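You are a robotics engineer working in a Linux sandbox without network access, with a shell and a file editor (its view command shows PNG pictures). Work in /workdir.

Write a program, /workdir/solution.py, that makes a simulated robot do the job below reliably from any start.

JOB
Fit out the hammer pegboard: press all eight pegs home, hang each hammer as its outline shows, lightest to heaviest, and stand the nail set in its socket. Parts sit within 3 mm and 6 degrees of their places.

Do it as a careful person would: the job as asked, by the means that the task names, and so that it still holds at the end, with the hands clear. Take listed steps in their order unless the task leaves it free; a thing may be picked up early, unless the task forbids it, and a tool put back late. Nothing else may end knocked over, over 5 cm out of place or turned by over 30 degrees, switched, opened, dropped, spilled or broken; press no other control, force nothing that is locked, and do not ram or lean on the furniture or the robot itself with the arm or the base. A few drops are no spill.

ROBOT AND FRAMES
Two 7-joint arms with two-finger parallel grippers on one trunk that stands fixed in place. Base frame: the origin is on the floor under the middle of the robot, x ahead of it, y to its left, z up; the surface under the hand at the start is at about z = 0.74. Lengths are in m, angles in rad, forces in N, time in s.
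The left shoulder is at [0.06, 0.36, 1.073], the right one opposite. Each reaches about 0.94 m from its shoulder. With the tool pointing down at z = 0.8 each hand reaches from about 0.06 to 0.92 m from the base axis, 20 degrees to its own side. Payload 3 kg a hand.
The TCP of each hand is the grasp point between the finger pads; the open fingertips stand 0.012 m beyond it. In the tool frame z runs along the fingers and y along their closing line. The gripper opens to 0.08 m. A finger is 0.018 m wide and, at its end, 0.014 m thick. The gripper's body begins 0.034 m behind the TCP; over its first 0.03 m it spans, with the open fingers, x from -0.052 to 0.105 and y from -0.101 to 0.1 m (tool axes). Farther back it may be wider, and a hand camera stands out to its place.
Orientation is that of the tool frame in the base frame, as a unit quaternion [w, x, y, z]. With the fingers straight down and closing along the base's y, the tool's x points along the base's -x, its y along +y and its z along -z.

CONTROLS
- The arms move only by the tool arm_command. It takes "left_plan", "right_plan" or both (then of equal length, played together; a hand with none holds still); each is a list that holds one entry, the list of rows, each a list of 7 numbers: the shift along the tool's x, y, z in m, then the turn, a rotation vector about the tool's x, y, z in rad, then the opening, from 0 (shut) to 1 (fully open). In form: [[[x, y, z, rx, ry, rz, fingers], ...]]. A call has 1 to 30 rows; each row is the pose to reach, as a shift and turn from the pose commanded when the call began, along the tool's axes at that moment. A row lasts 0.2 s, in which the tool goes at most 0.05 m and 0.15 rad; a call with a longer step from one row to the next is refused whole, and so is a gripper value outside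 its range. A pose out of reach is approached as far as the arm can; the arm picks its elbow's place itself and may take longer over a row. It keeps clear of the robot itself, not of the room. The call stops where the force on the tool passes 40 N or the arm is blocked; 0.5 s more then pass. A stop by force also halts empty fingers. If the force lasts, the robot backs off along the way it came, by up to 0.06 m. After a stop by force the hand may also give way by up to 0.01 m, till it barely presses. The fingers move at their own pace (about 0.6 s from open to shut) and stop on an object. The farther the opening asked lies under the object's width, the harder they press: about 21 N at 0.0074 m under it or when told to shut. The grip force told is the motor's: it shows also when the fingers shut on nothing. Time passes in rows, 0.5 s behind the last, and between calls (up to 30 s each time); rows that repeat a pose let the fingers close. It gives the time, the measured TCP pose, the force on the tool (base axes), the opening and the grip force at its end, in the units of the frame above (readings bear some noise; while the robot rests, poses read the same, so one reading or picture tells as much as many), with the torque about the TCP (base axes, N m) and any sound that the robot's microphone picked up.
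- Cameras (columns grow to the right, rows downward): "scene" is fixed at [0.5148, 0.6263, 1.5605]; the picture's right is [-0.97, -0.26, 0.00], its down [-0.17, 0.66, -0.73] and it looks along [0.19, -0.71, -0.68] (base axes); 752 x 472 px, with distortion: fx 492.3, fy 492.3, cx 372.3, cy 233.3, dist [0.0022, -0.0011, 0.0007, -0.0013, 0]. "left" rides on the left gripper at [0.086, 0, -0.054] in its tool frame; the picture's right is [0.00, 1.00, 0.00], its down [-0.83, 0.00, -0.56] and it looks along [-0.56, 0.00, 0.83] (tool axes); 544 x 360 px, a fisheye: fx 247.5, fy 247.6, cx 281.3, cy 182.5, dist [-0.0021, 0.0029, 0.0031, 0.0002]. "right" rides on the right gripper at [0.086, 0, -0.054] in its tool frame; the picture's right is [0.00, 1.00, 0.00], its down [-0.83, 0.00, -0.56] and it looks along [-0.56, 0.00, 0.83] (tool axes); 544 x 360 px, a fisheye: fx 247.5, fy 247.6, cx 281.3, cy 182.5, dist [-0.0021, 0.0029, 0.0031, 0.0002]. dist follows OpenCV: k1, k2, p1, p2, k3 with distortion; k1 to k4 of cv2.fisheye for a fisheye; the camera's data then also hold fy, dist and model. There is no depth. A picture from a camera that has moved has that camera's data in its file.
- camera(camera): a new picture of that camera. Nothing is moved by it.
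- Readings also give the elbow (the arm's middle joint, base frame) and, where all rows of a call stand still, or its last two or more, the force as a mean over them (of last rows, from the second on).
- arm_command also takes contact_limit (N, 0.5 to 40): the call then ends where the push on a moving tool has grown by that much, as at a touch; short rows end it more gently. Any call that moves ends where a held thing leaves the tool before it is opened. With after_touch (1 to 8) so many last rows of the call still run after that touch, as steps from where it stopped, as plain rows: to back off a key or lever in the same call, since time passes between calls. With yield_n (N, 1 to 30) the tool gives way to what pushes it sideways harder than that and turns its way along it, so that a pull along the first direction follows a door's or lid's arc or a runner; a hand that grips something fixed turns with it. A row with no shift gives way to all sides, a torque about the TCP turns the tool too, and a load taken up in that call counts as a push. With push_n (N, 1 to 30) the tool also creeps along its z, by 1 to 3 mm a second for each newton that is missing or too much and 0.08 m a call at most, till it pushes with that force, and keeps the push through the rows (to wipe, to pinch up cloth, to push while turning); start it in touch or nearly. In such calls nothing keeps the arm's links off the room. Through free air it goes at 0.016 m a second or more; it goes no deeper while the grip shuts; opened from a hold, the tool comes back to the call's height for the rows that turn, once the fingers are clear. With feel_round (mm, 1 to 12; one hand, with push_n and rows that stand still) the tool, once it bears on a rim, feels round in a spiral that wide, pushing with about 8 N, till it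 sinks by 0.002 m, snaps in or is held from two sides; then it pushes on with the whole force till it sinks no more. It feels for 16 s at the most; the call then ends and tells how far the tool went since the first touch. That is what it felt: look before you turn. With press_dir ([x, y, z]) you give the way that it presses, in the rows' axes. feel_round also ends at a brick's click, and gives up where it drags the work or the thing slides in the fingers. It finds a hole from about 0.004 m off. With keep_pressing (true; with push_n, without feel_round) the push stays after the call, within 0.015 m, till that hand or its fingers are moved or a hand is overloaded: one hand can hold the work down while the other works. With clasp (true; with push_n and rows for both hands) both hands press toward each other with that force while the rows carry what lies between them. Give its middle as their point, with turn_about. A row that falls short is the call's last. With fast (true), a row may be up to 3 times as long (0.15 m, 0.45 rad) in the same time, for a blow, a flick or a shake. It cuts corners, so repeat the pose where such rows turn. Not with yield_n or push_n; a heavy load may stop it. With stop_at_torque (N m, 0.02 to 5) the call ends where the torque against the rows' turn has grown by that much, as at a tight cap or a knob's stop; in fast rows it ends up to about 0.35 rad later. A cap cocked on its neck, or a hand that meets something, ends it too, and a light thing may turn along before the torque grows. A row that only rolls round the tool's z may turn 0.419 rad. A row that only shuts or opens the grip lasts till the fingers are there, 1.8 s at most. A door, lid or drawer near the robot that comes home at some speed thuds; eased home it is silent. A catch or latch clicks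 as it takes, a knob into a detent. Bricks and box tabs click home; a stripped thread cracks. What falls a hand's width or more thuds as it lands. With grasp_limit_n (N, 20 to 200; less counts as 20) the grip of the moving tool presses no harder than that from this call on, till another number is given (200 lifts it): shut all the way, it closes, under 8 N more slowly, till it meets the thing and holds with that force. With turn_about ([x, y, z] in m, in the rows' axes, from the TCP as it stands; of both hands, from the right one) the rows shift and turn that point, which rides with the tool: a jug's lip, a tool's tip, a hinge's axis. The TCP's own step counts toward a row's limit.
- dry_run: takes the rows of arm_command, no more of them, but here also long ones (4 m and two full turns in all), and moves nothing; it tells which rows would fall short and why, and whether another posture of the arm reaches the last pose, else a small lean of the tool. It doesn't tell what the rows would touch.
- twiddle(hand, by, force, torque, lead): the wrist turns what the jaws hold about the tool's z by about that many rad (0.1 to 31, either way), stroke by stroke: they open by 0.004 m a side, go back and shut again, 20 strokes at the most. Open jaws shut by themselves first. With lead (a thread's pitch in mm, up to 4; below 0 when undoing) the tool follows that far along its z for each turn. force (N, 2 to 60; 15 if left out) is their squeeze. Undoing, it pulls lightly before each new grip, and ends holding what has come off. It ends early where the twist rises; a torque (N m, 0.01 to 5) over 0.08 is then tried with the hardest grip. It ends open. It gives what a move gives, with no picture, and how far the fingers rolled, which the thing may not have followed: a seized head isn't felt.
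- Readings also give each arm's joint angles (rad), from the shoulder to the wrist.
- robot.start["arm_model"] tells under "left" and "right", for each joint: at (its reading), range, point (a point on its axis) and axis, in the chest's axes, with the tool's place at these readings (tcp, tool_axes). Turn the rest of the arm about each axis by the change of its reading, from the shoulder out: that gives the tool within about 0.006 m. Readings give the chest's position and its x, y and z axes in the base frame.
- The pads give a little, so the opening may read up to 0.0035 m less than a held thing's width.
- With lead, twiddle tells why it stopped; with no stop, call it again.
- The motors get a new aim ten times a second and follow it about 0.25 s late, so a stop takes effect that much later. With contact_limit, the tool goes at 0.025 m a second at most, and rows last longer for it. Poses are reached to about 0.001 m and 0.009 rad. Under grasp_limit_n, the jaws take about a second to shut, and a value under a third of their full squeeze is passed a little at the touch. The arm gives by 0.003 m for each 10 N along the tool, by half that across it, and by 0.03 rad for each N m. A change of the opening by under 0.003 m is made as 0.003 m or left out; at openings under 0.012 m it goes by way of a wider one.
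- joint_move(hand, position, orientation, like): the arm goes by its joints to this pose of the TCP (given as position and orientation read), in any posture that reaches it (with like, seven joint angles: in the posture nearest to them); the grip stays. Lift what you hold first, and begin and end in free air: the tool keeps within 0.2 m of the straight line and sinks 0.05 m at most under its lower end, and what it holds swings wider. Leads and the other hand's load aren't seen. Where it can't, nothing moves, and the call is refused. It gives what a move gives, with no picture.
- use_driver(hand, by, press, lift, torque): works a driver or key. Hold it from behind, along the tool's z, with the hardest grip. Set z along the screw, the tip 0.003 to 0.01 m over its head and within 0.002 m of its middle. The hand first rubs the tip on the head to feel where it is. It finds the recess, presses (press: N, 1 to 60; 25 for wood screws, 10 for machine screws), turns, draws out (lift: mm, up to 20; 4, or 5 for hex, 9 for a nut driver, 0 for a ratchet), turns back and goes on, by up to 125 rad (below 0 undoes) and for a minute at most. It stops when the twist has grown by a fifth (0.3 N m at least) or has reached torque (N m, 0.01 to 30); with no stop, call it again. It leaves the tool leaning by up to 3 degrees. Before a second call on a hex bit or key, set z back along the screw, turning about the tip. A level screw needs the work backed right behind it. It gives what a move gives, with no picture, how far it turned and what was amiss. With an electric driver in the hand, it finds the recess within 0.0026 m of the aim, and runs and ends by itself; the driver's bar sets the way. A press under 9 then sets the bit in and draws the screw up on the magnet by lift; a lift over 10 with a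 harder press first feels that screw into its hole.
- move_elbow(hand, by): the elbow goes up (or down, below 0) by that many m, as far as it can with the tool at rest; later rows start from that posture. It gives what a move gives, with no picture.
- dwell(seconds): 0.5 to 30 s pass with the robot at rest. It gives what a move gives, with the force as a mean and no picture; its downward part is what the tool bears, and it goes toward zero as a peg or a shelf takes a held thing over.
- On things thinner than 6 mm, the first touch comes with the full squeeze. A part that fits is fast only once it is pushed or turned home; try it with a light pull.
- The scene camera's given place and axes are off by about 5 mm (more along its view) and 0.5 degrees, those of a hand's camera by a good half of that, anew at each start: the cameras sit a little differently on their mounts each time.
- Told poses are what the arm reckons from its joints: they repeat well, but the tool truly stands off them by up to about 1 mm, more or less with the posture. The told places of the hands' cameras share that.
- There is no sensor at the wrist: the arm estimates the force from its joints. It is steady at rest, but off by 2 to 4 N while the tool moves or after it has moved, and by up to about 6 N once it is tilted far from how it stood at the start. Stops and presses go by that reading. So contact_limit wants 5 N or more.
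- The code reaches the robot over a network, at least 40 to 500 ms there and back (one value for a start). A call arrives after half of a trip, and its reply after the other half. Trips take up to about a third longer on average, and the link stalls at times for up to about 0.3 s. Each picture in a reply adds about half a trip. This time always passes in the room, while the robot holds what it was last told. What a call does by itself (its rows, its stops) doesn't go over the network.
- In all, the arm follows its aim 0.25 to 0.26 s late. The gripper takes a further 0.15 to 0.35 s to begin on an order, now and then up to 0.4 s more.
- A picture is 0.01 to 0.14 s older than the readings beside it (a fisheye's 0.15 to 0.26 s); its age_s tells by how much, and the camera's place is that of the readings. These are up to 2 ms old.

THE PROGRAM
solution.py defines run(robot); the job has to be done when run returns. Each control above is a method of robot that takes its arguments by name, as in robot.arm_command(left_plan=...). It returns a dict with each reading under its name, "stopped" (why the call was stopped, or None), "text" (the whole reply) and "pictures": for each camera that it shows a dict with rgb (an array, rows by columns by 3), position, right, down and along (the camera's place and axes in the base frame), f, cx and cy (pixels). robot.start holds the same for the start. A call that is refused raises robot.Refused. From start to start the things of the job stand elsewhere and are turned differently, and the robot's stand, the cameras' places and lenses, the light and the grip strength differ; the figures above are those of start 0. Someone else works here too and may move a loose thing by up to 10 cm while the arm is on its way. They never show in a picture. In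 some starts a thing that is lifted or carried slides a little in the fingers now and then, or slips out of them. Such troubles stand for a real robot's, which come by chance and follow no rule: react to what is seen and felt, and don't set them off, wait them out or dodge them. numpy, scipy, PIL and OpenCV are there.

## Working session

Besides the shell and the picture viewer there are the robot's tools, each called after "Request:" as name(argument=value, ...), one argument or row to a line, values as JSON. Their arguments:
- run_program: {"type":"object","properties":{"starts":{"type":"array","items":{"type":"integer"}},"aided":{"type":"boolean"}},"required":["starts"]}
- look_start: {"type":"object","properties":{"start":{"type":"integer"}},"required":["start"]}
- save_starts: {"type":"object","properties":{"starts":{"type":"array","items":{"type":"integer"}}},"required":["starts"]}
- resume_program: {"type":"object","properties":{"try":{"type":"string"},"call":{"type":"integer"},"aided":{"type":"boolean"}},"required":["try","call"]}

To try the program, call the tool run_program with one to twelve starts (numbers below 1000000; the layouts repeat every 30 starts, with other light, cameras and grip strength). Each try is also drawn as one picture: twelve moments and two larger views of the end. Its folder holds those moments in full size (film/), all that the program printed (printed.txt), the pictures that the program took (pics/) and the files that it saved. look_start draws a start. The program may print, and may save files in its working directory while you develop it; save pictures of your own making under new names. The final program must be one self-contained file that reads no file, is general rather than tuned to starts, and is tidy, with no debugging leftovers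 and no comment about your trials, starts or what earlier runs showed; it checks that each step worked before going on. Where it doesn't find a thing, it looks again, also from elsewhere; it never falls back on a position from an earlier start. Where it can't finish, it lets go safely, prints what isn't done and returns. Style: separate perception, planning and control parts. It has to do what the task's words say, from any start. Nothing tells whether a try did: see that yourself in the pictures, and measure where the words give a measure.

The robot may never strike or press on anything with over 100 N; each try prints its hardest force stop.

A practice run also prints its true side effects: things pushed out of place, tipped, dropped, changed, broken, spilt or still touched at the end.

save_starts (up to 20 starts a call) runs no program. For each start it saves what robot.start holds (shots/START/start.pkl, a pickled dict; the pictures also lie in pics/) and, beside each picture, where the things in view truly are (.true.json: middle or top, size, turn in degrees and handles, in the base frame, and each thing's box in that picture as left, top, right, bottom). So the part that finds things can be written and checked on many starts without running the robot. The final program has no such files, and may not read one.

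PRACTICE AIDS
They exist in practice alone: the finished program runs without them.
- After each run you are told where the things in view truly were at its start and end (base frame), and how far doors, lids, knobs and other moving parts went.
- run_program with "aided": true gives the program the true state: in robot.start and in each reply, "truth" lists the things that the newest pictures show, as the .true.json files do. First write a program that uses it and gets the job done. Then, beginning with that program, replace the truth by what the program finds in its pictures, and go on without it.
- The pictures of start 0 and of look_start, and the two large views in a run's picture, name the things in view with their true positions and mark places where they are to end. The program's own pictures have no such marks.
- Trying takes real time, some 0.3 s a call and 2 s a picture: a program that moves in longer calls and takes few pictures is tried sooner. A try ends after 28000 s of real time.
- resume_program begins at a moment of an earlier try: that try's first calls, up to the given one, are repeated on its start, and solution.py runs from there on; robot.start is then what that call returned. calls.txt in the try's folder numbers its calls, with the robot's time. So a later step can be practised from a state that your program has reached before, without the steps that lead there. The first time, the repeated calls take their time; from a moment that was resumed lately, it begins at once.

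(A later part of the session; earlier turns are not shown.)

```bash
cd /workdir && cat src/c_perception.py
```

```text
# ======================================================================================
# Perception
# ======================================================================================

# From red, green and blue to brightness, red against green, and yellow against blue.
OPPONENT = np.array([[1 / 3, 1 / 3, 1 / 3], [1.5, -1.5, 0], [0.6, 0.6, -1.2]], np.float32)


def told_camera_pose(picture):
    pose = shift(*picture["position"])
    axes = np.array([picture["right"], picture["down"], picture["along"]]).T
    pose[:3, :3] = Rotation.from_matrix(axes).as_matrix()
    return pose


def sample(image, pixels):
    grid = np.asarray(pixels, np.float32).reshape(-1, pixels.shape[-2], 2)
    values = cv2.remap(image, grid, None, cv2.INTER_LINEAR)
    return values.reshape(pixels.shape[:-1] + image.shape[2:])


class View:
    """A picture with its lens, its pose, and a mask of where nothing known is in the way."""

    def __init__(self, picture, pose):
        self.pose = pose
        self.rgb = np.asarray(picture["rgb"], np.float32)
        self.colour = cv2.GaussianBlur(self.rgb, (0, 0), 0.6) @ OPPONENT.T
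        self.focus = np.array([picture["f"], picture.get("fy", picture["f"])])
        self.centre = np.array([picture["cx"], picture["cy"]])
        self.dist = np.r_[picture.get("dist", []), np.zeros(5)]
        self.fisheye = picture.get("model") == "fisheye"
        rows, columns = np.indices(self.rgb.shape[:2])
        self.free = np.zeros(rows.shape, np.uint8)
        self.fingers = self.free.copy()
        self.free[2:-2, 2:-2] = 1
        if self.fisheye:
            self.free[np.hypot(columns - self.centre[0], rows - self.centre[1]) > 1.06 * self.focus[0]] = 0

    def lens(self, points):
        """Pixels of points given in the camera's axes."""
        flat, depth, k = points[..., :2], points[..., 2:], self.dist
        if self.fisheye:
            radius = norm(flat)[..., None] + 1e-12
            angle = np.minimum(np.arctan2(radius, depth), 1.6)
            a2 = angle ** 2
            bent = flat / radius * angle * (1 + a2 * (k[0] + a2 * (k[1] + a2 * (k[2] + a2 * k[3]))))
        else:
            flat = np.clip(flat / np.maximum(depth, 1e-6), -2, 2)
            r2 = (flat ** 2).sum(-1, keepdims=True)
            skew = np.array([k[3], k[2]])
            bent = flat * (1 + r2 * (k[0] + r2 * (k[1] + r2 * k[4])) + 2 * (flat @ skew)[..., None]) + r2 * skew
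        return bent * self.focus + self.centre

    def pixels(self, points):
        return self.lens(placed(inv(self.pose), points))

    def cover(self, shape, pose, margin=0):
        """A mask of the pixels that a shape covers."""
        mask = np.zeros_like(self.free)
        for piece in shape.pieces:
            hull = cv2.convexHull(np.int32(self.pixels(placed(pose, piece)) * 16))
            cv2.fillConvexPoly(mask, hull, 1, shift=4)
        return cv2.dilate(mask, np.ones((2 * margin + 1,) * 2, np.uint8))

    def screened(self, parts):
        """A mask of what the hand, the thing in it and these parts hide."""
        mask = self.fingers.copy()
        for part in parts:
            mask |= self.cover(part.shape, part.pose, 3)
        return mask

    def range_to(self, shape, pose):
        return norm(placed(pose, shape.points.mean(0)) - self.pose[:3, 3])


def silhouette(view, shape, pose):
    """Points along a shape's outline in a view: in its own frame, as pixels, their outward normals, their paints."""
    to_camera = inv(view.pose) @ pose
    fine = np.zeros(np.multiply(view.free.shape, 2), np.uint8)
    starts, ends, paints = [], [], []
    for piece, paint in zip(shape.pieces, shape.paints):
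        pixels = view.lens(placed(to_camera, piece))
        hull = cv2.convexHull(np.float32(pixels), returnPoints=False)[:, 0]
        cv2.fillConvexPoly(fine, np.int32(pixels[hull] * 32), 1, shift=4)
        starts.append(piece[hull])
        ends.append(piece[np.roll(hull, -1)])
        paints += [paint] * len(hull)
    starts, ends = np.vstack(starts), np.vstack(ends)
    spans = view.lens(placed(to_camera, ends)) - view.lens(placed(to_camera, starts))
    lengths = norm(spans) + 1e-9
    total = np.cumsum(lengths)
    marks = np.arange(1e-3, total[-1], max(2.0, total[-1] / 4000))
    edge = np.searchsorted(total, marks)
    points = ends[edge] + (starts - ends)[edge] * ((total[edge] - marks) / lengths[edge])[:, None]
    pixels = view.lens(placed(to_camera, points))
    normals = spans[edge][:, ::-1] * [1, -1] / lengths[edge, None]
    keep = sample(fine, 2 * (pixels + 1.2 * normals)) == 0
    return points[keep], pixels[keep], normals[keep], np.array(paints)[edge[keep]]


class Trace:
    """The edges that a view shows near the outline of a shape."""

    def __init__(self, view, shape, covered, pose, reach):
        self.view = view
        points, pixels, normals, paints = silhouette(view, shape, pose)
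        free = np.uint8(view.free > covered)
        self.outline_size = len(points)
        self.points, self.normals, self.paints = points[:0], normals[:0], paints[:0]
        self.found, self.strength = pixels[:0], np.zeros(0)
        seen = (sample(free, pixels + 2 * normals) & sample(free, pixels - 2 * normals)) > 0
        if seen.any():
            self.points, self.normals, self.paints = points[seen], normals[seen], paints[seen]
            self._seek(pixels[seen], reach, free)

    def _seek(self, pixels, reach, free):
        """Along each normal, takes the sharp change of colour that has the shape's own paint on its inner side."""
        offsets = np.arange(-reach - 2.5, reach + 2.51, 0.5)
        probes = pixels[:, None] + offsets[:, None] * self.normals[:, None]
        aside = (self.normals[:, ::-1] * [1, -1])[:, None]
        profile = np.mean([sample(self.view.colour, probes + k * aside) for k in (-1, 0, 1)], axis=0)
        level = profile[..., 0].mean(1)[:, None] + 15
        change = norm(profile[:, 4:] - profile[:, :-4]) / level
        own = sample(self.view.colour, pixels - 2.5 * self.normals)
        for paint in set(self.paints):
            own[self.paints == paint] = np.median(own[self.paints == paint], axis=0)
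        unlike = norm((profile - own[:, None]) * [0.5, 1, 1]) / level
        inner, outer = unlike[:, :-10], unlike[:, 10:]
        before, middle, after = change[:, 2:-4], change[:, 3:-3], change[:, 4:-2]
        offsets = offsets[5:-5]
        merit = (np.sqrt(middle) * (middle >= before) * (middle >= after) * sample(free, probes[:, 5:-5])
                 * (outer + 0.05) / (outer + inner + 0.1) * np.exp(-(offsets / reach) ** 2))
        at = np.arange(len(pixels)), merit.argmax(1)
        between = 0.25 * (after - before)[at] / np.maximum((2 * middle - before - after)[at], 1e-6)
        self.found = pixels + (offsets[at[1]] + np.clip(between, -0.25, 0.25))[:, None] * self.normals
        self.strength = np.clip(middle[at] / 0.12, 0, 1) ** 2 * (merit[at] > 0)

    def misfit(self, pose):
        return ((self.view.pixels(placed(pose, self.points)) - self.found) * self.normals).sum(1)


SEEN, SURE = 0.5, 0.72    # the support with which a fit is believed, and with which no better one is sought


@dataclass
class Fit:
    pose: np.ndarray
    support: float    # share of the visible outline that lies on an edge
    visible: float    # share of the outline that could be seen


UNSEEN = Fit(None, 0.0, 0.0)


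def fit_shape(sights, guess, slack, reach, pivot=np.eye(4)):
    """Moves a rigid thing onto its edges; a sight is a view, a shape of the thing, and a mask of what hides that.

    slack tells how far the guess may be off, as a shift and turn in the frame pivot (given in the thing's own).
    """
    slack = np.array(slack, float)
    loose = np.flatnonzero(slack)
    amounts = np.zeros(len(loose))

    def pose_at(values):
        six = np.zeros(6)
        six[loose] = values * slack[loose]
        return guess @ pivot @ step(six) @ inv(pivot)

    def misfits(values):
        return np.concatenate([trace.misfit(pose_at(values)) for trace in traces])

    for span in np.round(np.r_[np.geomspace(reach, 2.5, 2 + int(reach) // 3), 2.5] * 2) / 2:
        traces = [Trace(*sight, pose_at(amounts), span) for sight in sights]
        if sum(len(trace.points) for trace in traces) < 12:
            return Fit(guess, 0.0, 0.0)
        strength = np.concatenate([trace.strength for trace in traces])
        errors = misfits(amounts)
        slopes = np.array([misfits(amounts + 0.01 * unit) - errors for unit in np.eye(len(loose))]).T / 0.01
        change = np.zeros(len(loose))
        for tolerance in np.geomspace(span, 0.28 * span, 6):
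            weights = strength / (1 + ((errors + slopes @ change) / tolerance) ** 2) ** 2 / tolerance ** 2
            weighted = slopes.T * weights
            change = -np.linalg.solve(weighted @ slopes + np.eye(len(loose)), weighted @ errors + amounts)
        amounts += change
    support = np.mean(strength * (np.abs(misfits(amounts)) < 1.2))
    return Fit(pose_at(amounts), float(support), len(strength) / sum(trace.outline_size for trace in traces))


def hand_view(picture, tool, mount, opening):
    """A hand camera's view; its mask leaves out the palm, and its fingers are noted apart."""
    view = View(picture, tool @ mount)
    view.free &= 1 - view.cover(PALM_EDGE, tool, 3)
    view.fingers = view.cover(Shape(*[("hand", rings) for rings in fingers(FINGER, opening)]), tool, 2)
    return view


def calibrate_mount(picture, told_mount):
    """Where a hand's camera sits on its tool, from the pads of the open hand if they show."""
    fit = fit_shape([(View(picture, np.eye(4)), PADS, 0)], inv(told_mount), [3 * MM] * 3 + [0.004] * 3, 20, told_mount)
    return inv(fit.pose) if fit.support > 0.6 else told_mount


def search_board(views):
    """A rough pose of the board: where the red of the pictures best fills its painted handles."""
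    on = np.array([placed(kind.home, (0, 0, -depth)) * [0, 1, 1] for kind in HAMMERS
                   for depth in np.linspace(0.01, kind.length - 0.01, 7)])
    points = np.vstack([on, on[np.arange(len(on)) % 7 > 0] + [0, 0.03, 0], on[np.arange(len(on)) % 7 > 0] - [0, 0.03, 0],
                        on[::7] + [0, 0, 0.025]])
    weights = np.where(np.arange(len(points)) < len(on), 1.0, -len(on) / (len(points) - len(on)))
    reds = [cv2.GaussianBlur(np.clip(2.5 * np.log((view.rgb[..., 0] + 5) / (view.rgb[..., 1] + 5)) - 0.8, 0, 1)
                             * (view.free > view.fingers), (0, 0), 1.5) for view in views]

    def best(xs, ys, yaws):
        poses = np.array([shift(x, y, TABLE_HEIGHT) @ turn(z=yaw) for x in xs for y in ys for yaw in yaws])
        spots = placed(poses, points)
        return poses[np.argmax(sum(sample(red, view.pixels(spots)) @ weights for view, red in zip(views, reds)))]

    rough = best(np.arange(0.7, 1.1, 0.012), np.arange(-0.4, 0.4, 0.01), [-0.15, 0, 0.15])
    near = np.linspace(-0.02, 0.02, 9)
    return best(rough[0, 3] + near, rough[1, 3] + near, np.linspace(-0.2, 0.2, 11))


def fit_board(views, scene, slack, reach):
    """Fits the board's face together with the pegs that are seated in it."""
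    pegs = [part for part in scene.standing() if part.kind is PEG and part.done]
    others = scene.standing(pegs)
    sights = [(view, BOARD, view.screened(pegs + others)) for view in views]
    if pegs:
        row = Shape(*[(paint, placed(peg.home, rings)) for peg in pegs for paint, rings in SEATED_PEG.sections])
        sights += [(view, row, view.screened(others)) for view in views]
    return fit_shape(sights, scene.board, [slack, slack, slack, 0.004, 0.004, slack * 2], reach, shift(z=0.2))


TINT_AXES = np.array([[1 / 3, 1 / 3, 1 / 3], [1, -1, 0], [0.5, 0.5, -1]], np.float32)
TINT_SCALE = np.array([0.35, 0.08, 0.15], np.float32)


def tints(view, board):
    """The view's colours measured against the table's own, or None if it shows too little of the table."""
    logs = np.log(cv2.GaussianBlur(view.rgb, (0, 0), 0.8) + 5) @ TINT_AXES.T
    pixels = view.pixels(placed(board, np.mgrid[-0.34:-0.02:0.01, -0.45:0.38:0.01, 0:1].reshape(3, -1).T))[None]
    seen = sample(np.uint8(view.free > view.fingers), pixels)[0] > 0
    return logs - np.median(sample(logs, pixels)[0][seen], axis=0) if seen.sum() > 200 else None


def likeness(tint, paint):
    wanted = np.float32(TINTS[paint]) / TINT_SCALE
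    return np.clip(1.15 - 1.3 * norm(tint / TINT_SCALE - wanted) / norm(wanted), 0, 1).astype(np.float32)


def search_lying(view, board, kind, top, covered):
    """Rough poses of a part that lies on this top: where its paints show and their surround doesn't."""
    tint, height = tints(view, board), TOPS[top]
    if tint is None:
        return []
    cell, corner = 3 * MM, np.array([-0.42, -0.64])
    grid = np.mgrid[0:148, 0:350].transpose(1, 2, 0) * cell + corner
    pixels = view.pixels(placed(board, np.dstack([grid, np.full(grid.shape[:2], height + kind.rest_height)])))
    free = sample(np.uint8(view.free > covered), pixels)
    maps = {paint: sample(likeness(tint, paint), pixels) * free for paint in set(kind.shape.paints)}

    probes = []
    for paint, rings in kind.shape.sections:
        middles = np.vstack([np.linspace(a, b, 1 + int(norm(b - a) / 0.012), endpoint=False)
                             for a, b in zip(rings.mean(1), rings.mean(1)[1:])])
        if abs(middles[:, 1]).max() > 0.01:
            middles = middles[abs(middles[:, 1]) < 0.03]
        probes.append((paint, middles, 1.0 if paint == kind.badge else 0.4))
    badge = np.vstack([middles for paint, middles, _ in probes if paint == kind.badge])
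    anchor = badge.mean(0)
    ends = np.array([badge[0] + [0, 0, 0.01], badge[-1] - [0, 0, 0.02]]).repeat(len(badge) // 3 + 1, axis=0)
    aside = [0, kind.width / 2 + 0.011, 0]
    probes = [probe for probe in probes if probe[0] != kind.badge] + [
        (kind.badge, badge, 1.0), (kind.badge, np.vstack([badge + aside, badge - aside, ends]), -1.0)]

    edges = FURNITURE[top][0, :, :2]
    over = ((grid > edges.min(0) - kind.length / 3) & (grid < edges.max(0) + kind.length / 3)).all(2)
    cells = np.argwhere((maps[kind.badge] > 0.35) & over)
    cells = cells[np.argsort(-maps[kind.badge][tuple(cells.T)])][::1 + len(cells) // 700]
    if not len(cells):
        return []
    headings = np.array([turn(z=angle) @ LYING @ shift(*-anchor) for angle in np.radians(np.arange(0, 360, 3))])
    scores = sum(weight * sample(maps[paint], (cells[:, None, None] + placed(headings, points)[..., :2] / cell)
                                 .reshape(len(cells), -1, 2)[..., ::-1]).reshape(len(cells), len(headings), -1).mean(2)
                 for paint, points, weight in probes)
    poses = []
    while len(poses) < 3 and scores.max() > 0.3:
        at, heading = np.unravel_index(scores.argmax(), scores.shape)
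        poses.append(board @ shift(*(cells[at] * cell + corner), height + kind.rest_height) @ headings[heading])
        scores[np.ix_(norm(cells - cells[at]) * cell < kind.length / 3,
                      headings[:, :3, 2] @ headings[heading, :3, 2] > 0)] = 0
    return poses


def best_fit(sights, guesses, slack, reach, pivot=np.eye(4)):
    """The fit from the first guess that leaves no doubt, else the best from all."""
    best = Fit(guesses[0], 0.0, 0.0)
    for guess in guesses:
        fit = fit_shape(sights, guess, slack, reach, pivot)
        best = max(best, fit, key=lambda fit: fit.support * (fit.visible > 0.15))
        if best.support > SURE:
            break
    return best


def sights_of(views, scene, part, pose):
    """A part in the views, hidden by the hand and by the parts that are nearer."""
    return [(view, part.shape, view.screened([
        other for other in scene.standing([part])
        if view.range_to(other.shape, other.pose) < view.range_to(part.shape, pose)])) for view in views]


NUDGES = np.array([shift(0, across * MM, along * MM) @ turn(x=angle) for along in range(-36, 37, 3)
                   for across in range(-16, 17, 2) for angle in np.radians(np.arange(-9, 9.1, 1.5))])


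def nudged(view, shape, covered, rough):
    """The pose near a rough one of a lying part at which the most of its outline runs along edges."""
    points, _, normals, _ = silhouette(view, shape, rough)
    every = slice(None, None, 1 + len(points) // 70)
    middle = shift(z=shape.points[:, 2].min() / 2)
    poses = rough @ middle @ NUDGES @ inv(middle)
    pixels, width = view.pixels(placed(poses, points[every])), max(1.5, 0.5 / view.range_to(shape, rough))
    blurred, free = cv2.GaussianBlur(view.colour, (0, 0), width / 2), np.uint8(view.free > covered)
    inner, outer = (sample(blurred, pixels + side * width * normals[every]) for side in (-1, 1))
    change = norm(outer - inner) / ((outer + inner)[..., 0] / 2 + 15)
    return poses[np.argmax(((np.sqrt(np.minimum(change, 0.5)) - 0.3) * sample(free, pixels)).sum(1))]


NEAR = 0.3    # the range within which a view tells how a part lies


def fit_resting(views, scene, part, guess, may_be_propped=True):
    """Fits a part that stands or lies on a top: flat on it if that will do, else propped up in any way."""
    sights, middle = sights_of(views, scene, part, guess), shift(z=-part.kind.length / 2)
    span = min(view.range_to(part.shape, guess) for view in views)
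    reach = np.clip(2.2 / span, 4, 12)
    if is_upright(guess):
        return fit_shape(sights, guess, [0.005, 0.005, 0, 0, 0, 0], reach, middle)
    flat = fit_shape(sights, laid_down(scene.board, part.kind, guess), [0, 0.01, 0.01, 0.06, 0, 0], reach, middle)
    if flat.support > SURE or flat.visible < 0.5 or span > NEAR or not may_be_propped:
        return flat
    slack = [0.008, 0.01, 0.01, 0.06, 0.08, 0.1 * (part.kind in HAMMERS)]
    propped = best_fit(sights, [flat.pose, guess], slack, reach, middle)
    return propped if propped.support > max(flat.support + 0.15, SURE) else flat


def search_resting(views, scene, part):
    """The best fit of a part that may be anywhere on the bench."""
    others = scene.standing([part])
    guesses = scene.free_rack_places() if part.kind is PEG else []
    for view, top in product(views, ["table", "rack"] + ["cradle"] * (part.kind is NAIL_SET)):
        covered = view.screened(other for other in others if other.kind is part.kind or other.home is not None)
        for rough in search_lying(view, scene.board, part.kind, top, covered):
            guesses += [rough, nudged(*sights_of([view], scene, part, rough)[0], rough)]
    fits = [fit_resting(views, scene, part, guess, may_be_propped=False) for guess in guesses]
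    best = max([fit for fit in fits if fit.visible > 0.4], key=lambda fit: fit.support, default=UNSEEN)
    return fit_resting(views, scene, part, best.pose) if 0 < best.support <= SURE else best


def fit_held(view, tool, kind, grasp):
    """Fits a part between the pads, where it can have slid and pivoted."""
    slips = sorted(product((0, 5, -5, 10, -10, 17, -17, 25, -25), (0, 0.12, -0.12, 0.3, -0.3, 0.5, -0.5)),
                   key=lambda slip: abs(slip[0]) + 40 * abs(slip[1]))
    guesses = [tool @ turn(y=pivot) @ inv(grasp) @ shift(z=slide * MM) for slide, pivot in slips]
    covered = 0 if abs(grasp[2, 2]) > 0.9 else view.fingers
    slack = [0.004, 0.0005, 0.004, 0.012, 0.12, 0.15] if kind in HAMMERS else [0.0015, 0.0005, 0.004, 0.012, 0.12, 0]
    return best_fit([(view, kind.shape, covered)], guesses, slack, 10, shift(*grasp[:3, 3]))


def fit_placed(view, scene, part, pose):
    """Fits a part that should be at home with this pose."""
    if part.kind is PEG:
        guesses, slack = [pose @ shift(z=out * MM) for out in (0, 4, 8)], [0.0005, 0.0005, 0.004, 0.01, 0.01, 0]
    elif part.kind is NAIL_SET:
        guesses, slack = [pose @ shift(z=out * MM) for out in (0, 6)], [0.001, 0.001, 0.004, 0.02, 0.02, 0.05]
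    else:
        guesses, slack = [pose @ shift(x=-out * MM) for out in (0, 8, 18)], [0.004, 0.004, 0.004, 0.05, 0.02, 0.2]
    return best_fit(sights_of([view], scene, part, pose), guesses, slack, 8)


def misplacement(kind, home, pose):
    """How far a part is off its home, where 1 is what the job allows. A hammer has some play along its pegs."""
    spots = np.outer([0, -kind.length / 2], [0, 0, 1])
    shifts = (placed(inv(home) @ pose, spots) - spots) * [0.4 if kind in HAMMERS else 1, 1, 1]
    turns = step_between(home, pose)[3:] * [1, 1, 0.7 * (kind in HAMMERS)]
    return max(norm(shifts).max() / (3 * MM), norm(turns) / np.radians(6))
```

```bash
cd /workdir && cat src/d_planning.py src/e_passages.py
```

```text
# ======================================================================================
# Planning
# ======================================================================================

class Kinematics:
    """An arm's geometry. Its methods work on many postures at once."""

    NEARLY_STRAIGHT = 0.55
    JOINT_GIVE = 3.4e-4    # rad for each N m
    BALL_RADII = np.array([75, 75, 80, 80, 80, 75, 60, 55, 55, 60, 58, 52, 52, 52, 52]) * MM

    def __init__(self, model, chest):
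        self.zero = np.array(model["at"])
        self.low, self.high = np.array(model["range"]).T
        self.low[3] = self.NEARLY_STRAIGHT
        self.points = np.add(model["point"], chest)
        self.axes = model["axis"] / norm(model["axis"])[:, None]
        self.tool = shift(*np.add(model["tcp"], chest))
        self.tool[:3, :3] = Rotation.from_matrix(np.transpose(model["tool_axes"])).as_matrix()
        self.seeds = np.random.default_rng(0).uniform([-0.6, -0.3, -1, 1, -2.6, 0, -3.3],
                                                      [1.4, 1.2, 1, 2.4, 2.6, 1.4, 1.8], (36, 7))

    def forward(self, postures):
        """The tool's poses, and a point and the direction of each joint's axis."""
        link = np.tile(np.eye(4), (len(postures), 1, 1))
        points, axes = [], []
        for point, axis, angles in zip(self.points, self.axes, (postures - self.zero).T[..., None, None]):
            points.append(link[:, :3] @ np.r_[point, 1])
            axes.append(link[:, :3, :3] @ axis)
            twist = np.zeros((4, 4))
            twist[:3, :3] = np.cross(np.eye(3), axis)
            twist[:3, 3] = np.cross(point, axis)
            link = link @ (np.eye(4) + np.sin(angles) * twist + (1 - np.cos(angles)) * (twist @ twist))
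        return link @ self.tool, np.stack(points, 1), np.stack(axes, 1)

    def pose(self, posture):
        return self.forward(posture[None])[0][0]

    def balls(self, postures):
        """The middles of the balls that enclose the arm's links."""
        tools, points, axes = self.forward(postures)
        shoulder, elbow, wrist = points[:, 1], points[:, 3], points[:, 4]
        forearm, across = wrist - elbow, axes[:, 5]
        middles = [shoulder + share * (points[:, 2] - shoulder) for share in (0.4, 0.8)]
        middles += [elbow + side * axes[:, 3] for side in (-0.045, 0.045)]
        middles += [elbow + share * forearm + aside * across
                    for share, aside in ((0.25, 0), (0.45, 0.01), (0.62, 0.045), (0.8, 0.07), (1, 0.075), (1, 0))]
        middles += [(wrist + placed(tools, [(0, 0, -0.207)])[:, 0]) / 2]
        return np.concatenate([np.stack(middles, 1), placed(tools, np.outer([-0.12, -0.16, -0.2, -0.245], [0, 0, 1]))], 1)

    def give(self, posture, force):
        """How far the tool is moved by a force on it."""
        tools, points, axes = self.forward(posture[None])
        effect = np.cross(axes[0], tools[0, :3, 3] - points[0])
        return self.JOINT_GIVE * effect.T @ (effect @ force)

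    def margin(self, postures):
        return np.minimum(postures - self.low, self.high - postures)

    def solve(self, goals, postures, steps, ease=0.0, turn_weight=0.3):
        """Postures near the given ones that put the tool at the goals, and which of them do.

        ease draws the joints away from their limits on the way.
        """
        for count in range(steps, -1, -1):
            tools, points, axes = self.forward(postures)
            spin = np.cross(tools[:, :3, :3], goals[:, :3, :3], axis=1).sum(2) / 2
            angle = np.arctan2(norm(spin), ((tools[:, :3, :3] * goals[:, :3, :3]).sum((1, 2)) - 1) / 2)
            error = np.c_[(goals - tools)[:, :3, 3], spin * (turn_weight * angle / (norm(spin) + 1e-12))[:, None]]
            if count == 0:
                return postures, norm(error) < MM
            effect = np.concatenate([np.cross(axes, tools[:, None, :3, 3] - points), turn_weight * axes], 2)
            jacobian = effect.transpose(0, 2, 1)
            drift = ease * (count > 5) * (np.exp(4 * (self.low - postures)) - np.exp(4 * (postures - self.high)))
            missing = error[..., None] - jacobian @ drift[..., None]
            change = drift + (effect @ np.linalg.solve(jacobian @ effect + 1e-5 * np.eye(6), missing))[..., 0]
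            change *= np.minimum(1, 0.4 / (np.abs(change).max(1, keepdims=True) + 1e-9))
            postures = np.clip(postures + change, self.low, self.high)


class Room:
    """What a moving arm has to keep clear of, as blocks whose edges along z may be rounded."""

    HORIZON = 0.04
    GIVE_OF_TOPS = 3 * MM    # fingertips and parts come close to the table and the rack on purpose

    def __init__(self, scene):
        self.blocks = []
        for name, rings in FURNITURE.items():
            self.add(scene.board @ shift(z=-self.GIVE_OF_TOPS * (name in TOPS)), rings)
        self.add(np.eye(4), ROBOT_STAND)
        for part in scene.standing():
            for paint, rings in part.shape.sections:
                self.add(part.pose, rings, paint != "steel", part)

    def add(self, pose, rings, rounded=False, owner=None):
        low, high = rings.min((0, 1)), rings.max((0, 1))
        half, frame = (high - low) / 2, pose @ shift(*(low + high) / 2)
        extent = np.abs(frame[:3, :3]) @ half
        corner = rounded * half[:2].min()
        self.blocks.append((inv(frame), half, corner, frame[:3, 3] - extent, frame[:3, 3] + extent, owner))

    def add_arm(self, kinematics, posture):
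        for middle, radius in zip(kinematics.balls(posture[None])[0], kinematics.BALL_RADII):
            self.add(shift(*middle), np.array([[[-radius] * 3, [radius] * 3]]), rounded=True)
        self.add(kinematics.pose(posture), hand_points(FULL_OPENING)[None])
        self.add(shift(*kinematics.points[0]), ARM_BASE, rounded=True)

    def gaps(self, points, radii=0.0, without=None):
        """The least gap of each row of points or balls, up to the horizon."""
        def outside(excess):
            return norm(np.maximum(excess, 0)) + np.minimum(excess.max(1), 0)

        flat = points.reshape(-1, 3)
        columns, reach = flat.T.copy(), self.HORIZON + np.max(radii)
        least, most = columns.min(1) - reach, columns.max(1) + reach
        gaps = np.full(len(flat), reach)
        for to_block, half, corner, low, high, owner in self.blocks:
            if (low < most).all() and (high > least).all() and not (owner and owner is without):
                near = np.flatnonzero(((columns > low[:, None] - reach) & (columns < high[:, None] + reach)).all(0))
                excess = np.abs(placed(to_block, flat[near])) - half
                sideways = outside(excess[:, :2] + corner) - corner
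                gaps[near] = np.minimum(gaps[near], outside(np.c_[sideways, excess[:, 2]]))
        return np.minimum((gaps.reshape(points.shape[:-1]) - radii).min(-1), self.HORIZON)

    def gap_along(self, poses, points, without=None):
        dense = poses[:1] + [pose for start, end in zip(poses, poses[1:])
                             for pose in line(start, end, 1 + int(distance(start, end) / 0.007))]
        return self.gaps(placed(np.array(dense), points), without=without).min()


@dataclass
class Passage:
    """Poses that the tool goes through in straight lines."""
    poses: list
    opening: float
    part: Part = None
    grasp: np.ndarray = None    # the tool in the part's frame
    carried: slice = None       # the poses between which the part has to stay clear as well
    cost: float = 0.0
    goal: np.ndarray = None     # where it leaves the part, in the board's frame
    posture: np.ndarray = None  # to begin in

    def sweeps(self):
        """Stretches of the way, each with the points of the tool's frame that have to stay clear along it."""
        if self.grasp is None:
            return [(self.poses, hand_points(self.opening))]
        empty, holding = (slice(2), slice(1, None)) if self.goal is None else (slice(-2, None), slice(-1))
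        sweeps = [(self.poses[empty], hand_points(self.opening)), (self.poses[holding], hand_points(self.part.kind.width))]
        if self.carried:
            sweeps.append((self.poses[self.carried], placed(inv(self.grasp), self.part.kind.skin)))
        return sweeps


class Planner:
    """Chooses passages and routes for one arm in the room as it stands."""

    LEAST_MARGIN = 0.06
    LEAST_GAP = 1.5 * MM
    TRAVEL_GAP = 0.025
    STRIDE = 0.7
    DETOURS = [(0, 0, 0), (-0.04, 0, 0.04), (-0.1, 0, 0.06), (0, 0, 0.15), (-0.15, 0, 0.15), (-0.2, 0, 0.03),
               (-0.15, 0, 0.3), (-0.28, 0, 0.2)]

    def __init__(self, kinematics, posture, room):
        self.kinematics, self.posture, self.room = kinematics, posture, room

    def ranked(self, passages, onward=None):
        """Yields the passages that the arm can take, the best first; onward is the posture that it needs next."""
        waiting = sorted(self._with_postures(passages, onward), key=lambda passage: passage.cost)
        checked = []
        while waiting or checked:
            if checked and (not waiting or checked[0].cost <= waiting[0].cost):
                yield checked.pop(0)
                continue
            passage = waiting.pop(0)
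            gap = self.gap(passage)
            if gap > self.LEAST_GAP:
                passage.cost += 3 * np.exp(-gap / (2 * MM))
                checked = sorted(checked + [passage], key=lambda passage: passage.cost)

    def best(self, passages, onward=None):
        return next(self.ranked(passages, onward), None)

    def gap(self, passage):
        """The least gap that the hand and its load leave along a passage."""
        gap = np.inf
        for poses, points in passage.sweeps():
            if gap > 0:
                gap = min(gap, self.room.gap_along(poses, points, passage.part))
        return gap

    def _with_postures(self, passages, onward):
        """Copies of the passages that are in reach, each with its best posture and the cost of that."""
        if not passages:
            return []
        arm = self.kinematics
        seeds = np.vstack([self.posture, self.posture if onward is None else onward, arm.seeds])
        goals = np.array([passage.poses for passage in passages])
        owner = np.arange(len(passages)).repeat(len(seeds))
        first, reached = arm.solve(goals[owner, 0], np.tile(seeds, (len(passages), 1)), 24, ease=0.6)
        last, cost = first, np.zeros(len(first))
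        for index in range(goals.shape[1]):
            owner, first, last, cost = owner[reached], first[reached], last[reached], cost[reached]
            if not len(owner):
                return []
            before, (last, reached) = last, arm.solve(goals[owner, index], last, 5)
            margin, gap = arm.margin(last).min(1), self.room.gaps(arm.balls(last), arm.BALL_RADII)
            reached &= (margin > self.LEAST_MARGIN) & (gap > 0.01) & (np.abs(last - before).max(1) < 0.7)
            cost = np.maximum(cost, 2 * np.exp(-margin / 0.15) + 2 * np.exp(-gap / 0.012))
        cost += 0.08 * norm(first - self.posture) + (0 if onward is None else 0.08 * norm(last - onward))
        cost += 2 * np.maximum(0, arm.points[1, 2] + 0.1 - arm.forward(first)[1][:, 3, 2])
        best = {owner[k]: k for k in np.argsort(-cost) if reached[k]}
        return [replace(passages[index], posture=first[k], cost=passages[index].cost + cost[k])
                for index, k in best.items()]

    def route(self, goal, points):
        """Postures that lead to a goal posture with these points of the tool's frame kept clear, or None.

        The first of them is reached by a straight line, and so is the goal from the last.
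        """
        start, end = self.roomy(self.posture, points), self.roomy(goal, points)
        stops = self._between(start, end, points)
        if stops is None:
            halves = self._between(start, self.kinematics.zero, points), self._between(self.kinematics.zero, end, points)
            if halves[0] is not None and halves[1] is not None:
                stops = np.vstack([halves[0], halves[1][1:]])
        return stops

    def roomy(self, posture, points):
        """A posture at the end of a short straight way that leaves the travel gap, or as much of it as can be had."""
        arm = self.kinematics
        tool = arm.pose(posture)
        ways = [(0, 0, 0)] + [length * np.array(way) for length in (0.025, 0.05, 0.08)
                              for way in ((-1, 0, 0), (0, 0, 1), (-0.7, 0, 0.7), -tool[:3, 2])]
        goals = np.array([shift(*way) @ tool for way in ways])
        postures, reached = arm.solve(goals, np.tile(posture, (len(ways), 1)), 6)
        reached &= self.room.gaps(arm.balls(postures), arm.BALL_RADII) > 0.01
        gaps = self.room.gaps(placed(goals, points))
        for index in np.argsort(0.03 * norm(ways) - np.minimum(gaps, self.TRAVEL_GAP)):
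            if index == 0:
                return posture
            if reached[index] and self.room.gap_along([tool, goals[index]], points) > min(gaps[0], 0.005) - MM:
                return postures[index]

    def _between(self, start, end, points):
        """Stops on a blend of two postures that is bent to take the tool along a line or an arc."""
        arm = self.kinematics
        shares = np.linspace(0, 1, 25)[:, None]
        blend = start + shares * (end - start)
        ends = arm.forward(blend[[0, -1]])[0][:, :3, 3]
        best, best_slack = None, -0.4 * self.TRAVEL_GAP
        for detour in self.DETOURS:
            aims = np.tile(np.eye(4), (len(shares), 1, 1))
            aims[:, :3, 3] = ends[0] + shares * (ends[1] - ends[0]) + np.sin(np.pi * shares) * detour
            curve = np.clip(arm.solve(aims, blend, 10, turn_weight=0)[0], arm.low + 0.05, arm.high - 0.05)
            gone = np.r_[0, np.cumsum(np.abs(np.diff(curve, axis=0)).max(1))]
            legs = max(int(gone[-1] / self.STRIDE) + 1, 3 if any(detour) else 1)
            stops = np.vstack([start, curve[np.searchsorted(gone, np.linspace(0, gone[-1], legs + 1)[1:-1])], end])
            slack = self._slack(stops, points)
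            if slack > best_slack:
                best, best_slack = stops, slack
            if slack > -MM:
                break
        return best

    def _slack(self, stops, points):
        """By how much the way through these postures keeps the travel gap, which narrows toward tight ends."""
        arm = self.kinematics
        dense = np.vstack([np.linspace(a, b, 3 + int(np.abs(b - a).max() / 0.04)) for a, b in zip(stops, stops[1:])])
        spots = placed(arm.forward(dense)[0], points)
        gaps = np.minimum(self.room.gaps(spots), self.room.gaps(arm.balls(dense), arm.BALL_RADII))
        wanted = [gaps[end] + 0.15 * norm(spots - spots[end]).max(1) for end in (0, -1)]
        wanted = np.minimum(np.minimum(*wanted), self.TRAVEL_GAP)
        return (gaps - wanted).min() if gaps.min() > min(gaps[0], gaps[-1], 0.01) - 2 * MM else -np.inf


END_ON = -np.pi / 2
HOVER = 0.07
TIP_GAP = 2.5 * MM
FINGER_PLAY = 16 * MM
PEG_GRIP_DEPTH = 28 * MM
PEG_ROLLS = np.radians([90, -90, 60, -60, 120, -120, 0, 180])
LOOK_GAP = 0.012    # between a peg's tip and the board for the last look
HANDLE_OUT = shift(z=-0.02) @ turn(y=0.02) @ shift(z=0.02)    # keeps the handle off the board till it is let go
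HANGING_DEPTHS = {"yellow": 60 * MM, "green": 72 * MM, "black": 74 * MM, "white": 72 * MM}


def grasp_at(depth, lean, offset=0.0, camera_over_top=False):
    """The tool in a part's frame: so far from the top, its fingers leaning from square-on toward the top."""
    return shift(-offset, 0, -depth) @ turn(y=np.pi / 2 - lean) @ turn(z=np.pi * camera_over_top)


def low_grasp(part, board, depth, lean, camera_over_top=False):
    """A grasp of a part with the fingertips just over the top that it lies on, or short of the board."""
    spot = placed(inv(board) @ part.pose, (0, 0, -depth))
    room = min(spot[2] - top_under(spot), max(part.kind.rest_height, 11 * MM * (part.kind is NAIL_SET)))
    tips = (12 * np.cos(lean) + 9 * abs(np.sin(lean))) * MM + TIP_GAP
    return grasp_at(depth, lean, np.clip(tips - room, 0, 0.8 * tips), camera_over_top)


def homing_grasps(part, board):
    """The grasps in which a part can go home, each with a cost."""
    if part.kind in HAMMERS:    # under the pegs, with the palm tipped away from them and the camera over the head
        return [(low_grasp(part, board, HANGING_DEPTHS[part.kind.badge], lean, True), 0) for lean in (0.47, 0.36)]
    if part.kind is NAIL_SET:    # with the fingertips on the cap, which leaves the palm room before the pegs
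        return [(low_grasp(part, board, depth * MM, lean), 0.5 * abs(lean) + cost)
                for depth, cost in ((11, 0), (8, 0.3)) for lean in (0, 0.15, -0.15, -0.3)]
    if is_upright(part.pose):
        return [(grasp_at(PEG_GRIP_DEPTH, END_ON + tilt), 2 * abs(tilt)) for tilt in (0, 0.12, -0.12, 0.24, -0.24)]
    return [(low_grasp(part, board, 22 * MM, lean, over), 0)
            for lean, over in ((-0.9, False), (-1.0, False), (-0.4, True), (-0.5, True))]


def carrying_grasps(part, board):
    """The grasps in which a part hangs about level, each with a cost."""
    depth = part.kind.balance if part.kind in HAMMERS else 0.02
    return [(low_grasp(part, board, depth + extra, lean, over), 60 * extra + 0.3 * (not over))
            for extra in (0, 0.005) for lean, over in ((0, False), (0.15, True), (0.5, True))]


def opening_for(kind):
    return kind.width + FINGER_PLAY * (1 if kind is PEG else 1.5)


def moved(pose, board, x=0.0, y=0.0, z=0.0):
    """A pose shifted along the board's axes."""
    return shift(*board[:3, :3] @ [x, y, z]) @ pose


def backed(tool, by=HOVER):
    return tool @ shift(z=-by)


def picking_passages(part, pose, grasp, board, cost=0.0):
    """To a part that has this pose, and away with it: off its pegs, straight up, or out from under what is over it."""
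    tool, opening = pose @ grasp, opening_for(part.kind)
    if part.home is not None:
        rise, aside = way_over_knobs(part, grasp)
        off = moved(board @ part.home @ grasp, board, 0, aside, rise)
        poses = [moved(tool, board, x=-0.085), tool, moved(tool, board, z=4 * MM), off, moved(off, board, x=-0.11)]
        return [Passage(poses, opening, part, grasp, slice(3, None), cost)]
    if is_upright(pose):
        spun = [pose @ turn(z=angle) @ grasp for angle in np.radians(np.arange(0, 360, 45))]
        return [Passage([backed(tool, 0.08), tool, moved(tool, board, z=0.085)], opening, part, grasp, None, cost)
                for tool in spun]
    lifts = (((0, 10), (0, 20), (0, 80)), ((-8, 6), (-10, 20), (-10, 80)), ((-8, 6), (-50, 15), (-50, 80)))
    return [Passage([backed(tool), tool] + [moved(tool, board, x * MM, 0, z * MM) for x, z in lift],
                    opening, part, grasp, slice(2, None), cost + 0.1 * index) for index, lift in enumerate(lifts)]


def dragging_passages(part, board):
    """To the far end of a lying part, and back with it along the top, well short of the table's edge."""
    passages, kind = [], part.kind
    for share, lean, over, length in product((0.45, 0.57, 0.7), (0, 0.4), (False, True), (0.07, 0.05, 0.03)):
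        grasp = low_grasp(part, board, share * kind.length, lean, over)
        poses = [shift(*-pulled * part.pose[:2, 2]) @ part.pose @ grasp for pulled in (0, 0.3 * length, length)]
        if placed(inv(board) @ part.pose, (0, 0, -kind.balance - length))[0] > FURNITURE["table"][..., 0].min() + 0.12:
            passages.append(Passage([backed(poses[0])] + poses, opening_for(kind), part, grasp, slice(2, None),
                                    share + lean - 20 * length))
    return passages


def laying_passage(part, pose, grasp, board, cost=0.0):
    """Down with a part to this pose, and away without it."""
    tool = pose @ grasp
    return Passage([moved(tool, board, z=0.06), moved(tool, board, z=0.022), tool, backed(tool)],
                   opening_for(part.kind), part, grasp, slice(2), cost, inv(board) @ pose)


def pressing_passage(part, home, grasp, board, cost=0.0):
    """Straight into a hole, on till the palm bears on the knob, and straight back."""
    tenon, palm_gap = PEG.length - PEG_STANDS_OUT, PALM_DEPTH + grasp[2, 3]
    outs = (tenon + 0.07, tenon + LOOK_GAP, -max(palm_gap, 0), 0.07)
    return Passage([board @ home @ shift(z=out) @ grasp for out in outs],
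                   opening_for(PEG), part, grasp, slice(2), cost, home)


def pushing_passages(part, board):
    """With shut fingers against the knob of a peg that is in its hole."""
    tips = grasp_at(-12 * MM, END_ON)
    return [Passage([board @ part.home @ shift(z=out) @ turn(z=roll) @ tips for out in (0.07, 0.016, 0, 0.07)], 0.0, part)
            for roll in PEG_ROLLS]


def hanging_passage(part, home, grasp, board, cost=0.0):
    """In over the knobs of the pegs, down onto their shanks, and away."""
    rise, aside = way_over_knobs(part, grasp)
    offsets = ((-0.11, aside, rise), (-0.08, aside, rise), (0, aside, rise), (0, 0, 3 * MM), (0, 0, 0), (-0.085, 0, 0))
    return Passage([board @ shift(*offset) @ home @ HANDLE_OUT @ grasp for offset in offsets],
                   opening_for(part.kind), part, grasp, slice(3), cost, home)


def standing_passage(part, home, grasp, board, cost=0.0):
    """Over the socket, down into it, and away."""
    tool = board @ home @ grasp
    over = moved(tool, board, z=SOCKET_TOP + 6 * MM + NAIL_SET.length - home[2, 3])
    poses = [moved(over, board, x=-0.075), moved(over, board, x=-0.03), over, tool, moved(tool, board, x=-0.07)]
    return Passage(poses, opening_for(NAIL_SET), part, grasp, slice(3), cost, home)


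def way_over_knobs(part, grasp):
    """The rise and sideways shift with which a held hammer and its hand pass the pegs with the widest gap."""
    points = placed(part.kind.home, np.vstack([part.kind.skin, placed(grasp, hand_points(part.kind.width))]))
    points = points[points[:, 0] > -PEG_STANDS_OUT - 0.01]
    knobs = HOLES[np.argsort(abs(HOLES[:, 1] - part.kind.home[1, 3]))[:2], 1:]
    ways = np.mgrid[-3:3.1:0.5, 5:25].reshape(2, -1).T * MM
    gaps = norm(points[:, None, None, 1:] + ways[:, None] - knobs).min((0, 2))
    aside, rise = ways[np.argmax(gaps - 0.03 * np.abs(ways).sum(1))]
    return rise, aside


def homing_passage(part, goal, grasp, board, cost=0.0):
    passage = {PEG: pressing_passage, NAIL_SET: standing_passage}.get(part.kind, hanging_passage)
    return passage(part, goal, grasp, board, cost)


def homing_passages(part, home, grasp, board, cost=0.0):
    """The passages that take a part, held in this grasp, to its home; a peg may go in at any roll."""
    return [homing_passage(part, home @ turn(z=roll), grasp, board, cost)
            for roll in (PEG_ROLLS if part.kind is PEG else [0])]


def rest_posture(kinematics, posture):
    """A posture that keeps an arm out of the other one's way."""
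    rest = shift(0.35, 0.5 * np.sign(kinematics.points[0, 1]), 1.2) @ turn(y=np.pi)
    return kinematics.solve(rest[None], posture[None], 30, ease=0.6)[0][0]


def resting_poses(kind, board):
    """Places where a part can be laid down, head toward the board, each with a cost: the rack first."""
    on_rack = [(shift(x), 0) for x in (-0.11, -0.08, -0.14)]
    on_table = [(shift(x, y), 0.3 + abs(y))
                for x in (-0.08, -0.11) for y in (-0.115, 0.115, -0.15, 0.15, -0.2, 0.2, -0.26, 0.26)]
    drop = shift(z=max(9 * MM - kind.rest_height, 0))    # room for the fingertips under a thin part
    return [(drop @ laid_down(board, kind, board @ place @ LYING), cost) for place, cost in on_rack + on_table]


def looking_passages(target, board, span):
    """Single poses from which a hand's camera looks at a point from so far."""
    passages = []
    for pitch in (-0.3, 0, 0.3):
        for yaw in (0, 0.5, -0.5):
            tool = moved(shift(*target), board) @ turn(z=yaw) @ turn(y=np.pi - pitch)
            along = tool[:3, :3] @ CAMERA_ALONG
            tool[:3, 3] -= span * along + tool[:3, :3] @ CAMERA_PLACE
            passages.append(Passage([tool], FULL_OPENING, cost=0.5 * (abs(pitch) + abs(yaw))))
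    return passages


def best_homings(planners, part, home, board):
    """Yields arms with the best passage home for each grasp, the best first."""
    passages = [passage for grasp, cost in homing_grasps(part, board)
                for passage in homing_passages(part, home, grasp, board, cost)]
    seen = set()
    for arm, passage in merge(*[zip(repeat(arm), planner.ranked(passages)) for arm, planner in planners.items()],
                              key=lambda choice: choice[1].cost):
        if (arm, id(passage.grasp)) not in seen:
            seen.add((arm, id(passage.grasp)))
            yield arm, passage


def plan_fetch(planners, parts, home, board):
    """An arm and its passage to pick one of these like parts in a grasp that takes it home, or None."""
    for arm, homing in best_homings(planners, parts[0], home, board):
        picks = [pick for part in parts for pick in picking_passages(part, part.pose, homing.grasp, board)]
        pick = planners[arm].best(picks, homing.posture)
        if pick:
            return arm, pick


def best_choice(planners, passages):
    """The arm and the passage that are best for it, or None."""
    choices = [(arm, planner.best(passages)) for arm, planner in planners.items()]
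    return min([choice for choice in choices if choice[1]], key=lambda choice: choice[1].cost, default=None)


def plan_relay(planners, part, home, board):
    """An arm, its passage to pick a part, and a pose to lay it in from where it can be fetched; or None."""
    picks = [(arm, planner.best(picking_passages(part, part.pose, grasp, board, cost)))
             for arm, planner in planners.items() for grasp, cost in carrying_grasps(part, board)]
    picks = sorted([choice for choice in picks if choice[1]], key=lambda choice: choice[1].cost)
    for taker, homing in best_homings(planners, part, home, board) if picks else ():
        retakes = [picking_passages(part, pose, homing.grasp, board, cost)[0]
                   for pose, cost in resting_poses(part.kind, board)]
        for retake in planners[taker].ranked(retakes, homing.posture):
            rest = retake.poses[1] @ inv(homing.grasp)
            for arm, pick in picks:
                if planners[arm].best([laying_passage(part, rest, pick.grasp, board)]):
                    return arm, pick, rest
```

```bash
cd /workdir && cat src/f_control.py
```

```text
# ======================================================================================
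# Control
# ======================================================================================

class Arm:
    """One arm with its hand and its camera."""

    MOST_ROWS = 30

    def __init__(self, robot, side):
        self.robot, self.side = robot, side
        self.kinematics = Kinematics(robot.start["arm_model"][side], robot.start["chest position"])
        self._note(robot.start)
        self.fingers = min(self.opening / FULL_OPENING, 1.0)
        self.aim, self.free_force = self.pose, self.force
        self.trail = []    # the poses through which the hand came to where it is
        self.part = self.first_grasp = self.grasp = None    # what it holds, how it took that, and how it has it now
        self.snaps = 0
        picture = robot.start["pictures"][side]
        self.mount = calibrate_mount(picture, inv(self.pose) @ told_camera_pose(picture))

    def _note(self, reply):
        self.pose = shift(*reply[f"{self.side}_position"])
        self.pose[:3, :3] = Rotation.from_quat(np.roll(reply[f"{self.side}_orientation"], -1)).as_matrix()
        self.posture = np.array(reply[f"{self.side}_joint angles"])
        self.opening = reply[f"{self.side}_opening"]
        self.force = np.array(reply[f"{self.side}_wrist_force"])

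    def _listen(self, reply):
        self.snaps += sum(text.startswith("heard") and "snap" in text for text in reply["text"].splitlines())

    def _call(self, control, **arguments):
        """Calls a control of the robot and keeps its readings; tells why it was stopped, if it was."""
        try:
            reply = control(**arguments)
        except self.robot.Refused as refusal:
            raise Setback(f"the {self.side} arm refused a move: {refusal}")
        self._note(reply)
        self._listen(reply)
        if self.part and not self.holds(self.part.kind):
            self.part, self.aim = None, self.pose
            raise Slip("it slipped out of the fingers")
        return reply["stopped"]

    def _play(self, steps, **options):
        rows = [[float(value) for value in (*six, self.fingers)] for six in steps]
        return self._call(self.robot.arm_command, **{f"{self.side}_plan": [rows]}, **options)

    def _shares(self, whole, pace):
        count = min(int(max(norm(whole[:3]) / pace, norm(whole[3:]) / 0.07)) + 1, self.MOST_ROWS)
        return np.linspace(0, 1, count + 1)[1:, None]

    def _reach(self, goal, pace):
        for _ in range(3):
            whole = step_between(self.aim, goal)
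            stopped = self._play(self._shares(whole, pace) * whole)
            arrived = not stopped and distance(self.pose, goal) < 2.5 * MM
            self.aim = goal if arrived else self.pose
            if arrived:
                return
            if stopped:
                break
        raise Setback(f"the {self.side} hand fell short of its aim ({stopped or 'out of reach'})")

    def glide(self, goal, pace=0.02):
        """Goes straight to a pose through free air."""
        self.trail.append(self.aim)
        self._reach(goal, pace)
        self.free_force = self.force

    def feel(self, goal, pace=0.003, touch=9.0):
        """Goes straight toward a pose, ever slower, till it touches something; tells how far it stayed short."""
        self.trail.append(self.aim)
        whole = step_between(self.aim, goal)
        shares = 1 - (1 - self._shares(whole, pace / 1.6)) ** 1.6
        if self._play(shares * whole, contact_limit=touch):
            whole *= step_between(self.aim, self.pose)[:3] @ whole[:3] / (whole[:3] @ whole[:3])
        self.aim = self.aim @ step(whole)
        return distance(self.pose, goal)

    def press(self, direction, force, rows=5, aside=np.zeros(3), **options):
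        """Bears on something along a direction, with a shift across it; both are given in the base frame."""
        way = [float(value) for value in direction @ self.pose[:3, :3]]
        across = (aside - direction * (aside @ direction)) @ self.pose[:3, :3]
        shares = np.minimum(np.arange(1, rows + 1) / 4, 1)[:, None]
        self._play(shares * np.r_[across, 0, 0, 0], push_n=force, press_dir=way, **options)
        self.aim = self.pose

    def snap_in(self, direction):
        """Presses till a snap is heard, and tells whether it was. It steers so as to leave no load across the push."""
        snaps = self.snaps
        for force, rows in ((28, 15), (30, 30)):
            if self.snaps == snaps:
                load = self.force - self.free_force
                aside = self.kinematics.give(self.posture, direction * force + load)
                self.press(direction, force, rows, aside)
        return self.snaps > snaps

    def leave(self, *way):
        """Gets out of a tight place: through these poses, else the way it came."""
        self.trail = list(way[::-1]) or self.trail
        while self.trail:
            goal = self.trail.pop()
            try:
                self._reach(goal, 0.008)
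            except Slip:
                self.trail.append(goal)
                raise

    def swing(self, posture):
        """Goes by the joints to a posture."""
        goal = self.kinematics.pose(posture)
        orientation = np.roll(Rotation.from_matrix(goal[:3, :3]).as_quat(), 1)
        self.trail = []
        stopped = self._call(self.robot.joint_move, hand=self.side, position=goal[:3, 3].tolist(),
                             orientation=orientation.tolist(), like=posture.tolist())
        self.aim = self.pose if stopped else goal
        if stopped:
            raise Setback(f"the {self.side} arm was stopped on its way ({stopped})")

    def open(self, opening):
        self.part = None
        if abs(opening / FULL_OPENING - self.fingers) > 0.01:
            self.fingers = opening / FULL_OPENING
            self._play(np.zeros((3, 6)))

    def shut(self):
        self.fingers = 0.0
        self._play(np.zeros((5, 6)))

    def holds(self, kind):
        return 0.5 * kind.width < self.opening < 1.4 * kind.width

    def look(self):
        self._call(self.robot.dwell, seconds=0.5)
        reply = self.robot.camera(camera=self.side)
        self._listen(reply)
        return hand_view(reply["pictures"][self.side], self.pose, self.mount, self.opening)

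    def points(self):
        """The hand and its load, in the tool's frame."""
        load = [placed(inv(self.grasp), self.part.kind.skin)] if self.part else []
        return np.vstack([hand_points(self.opening)] + load)
```

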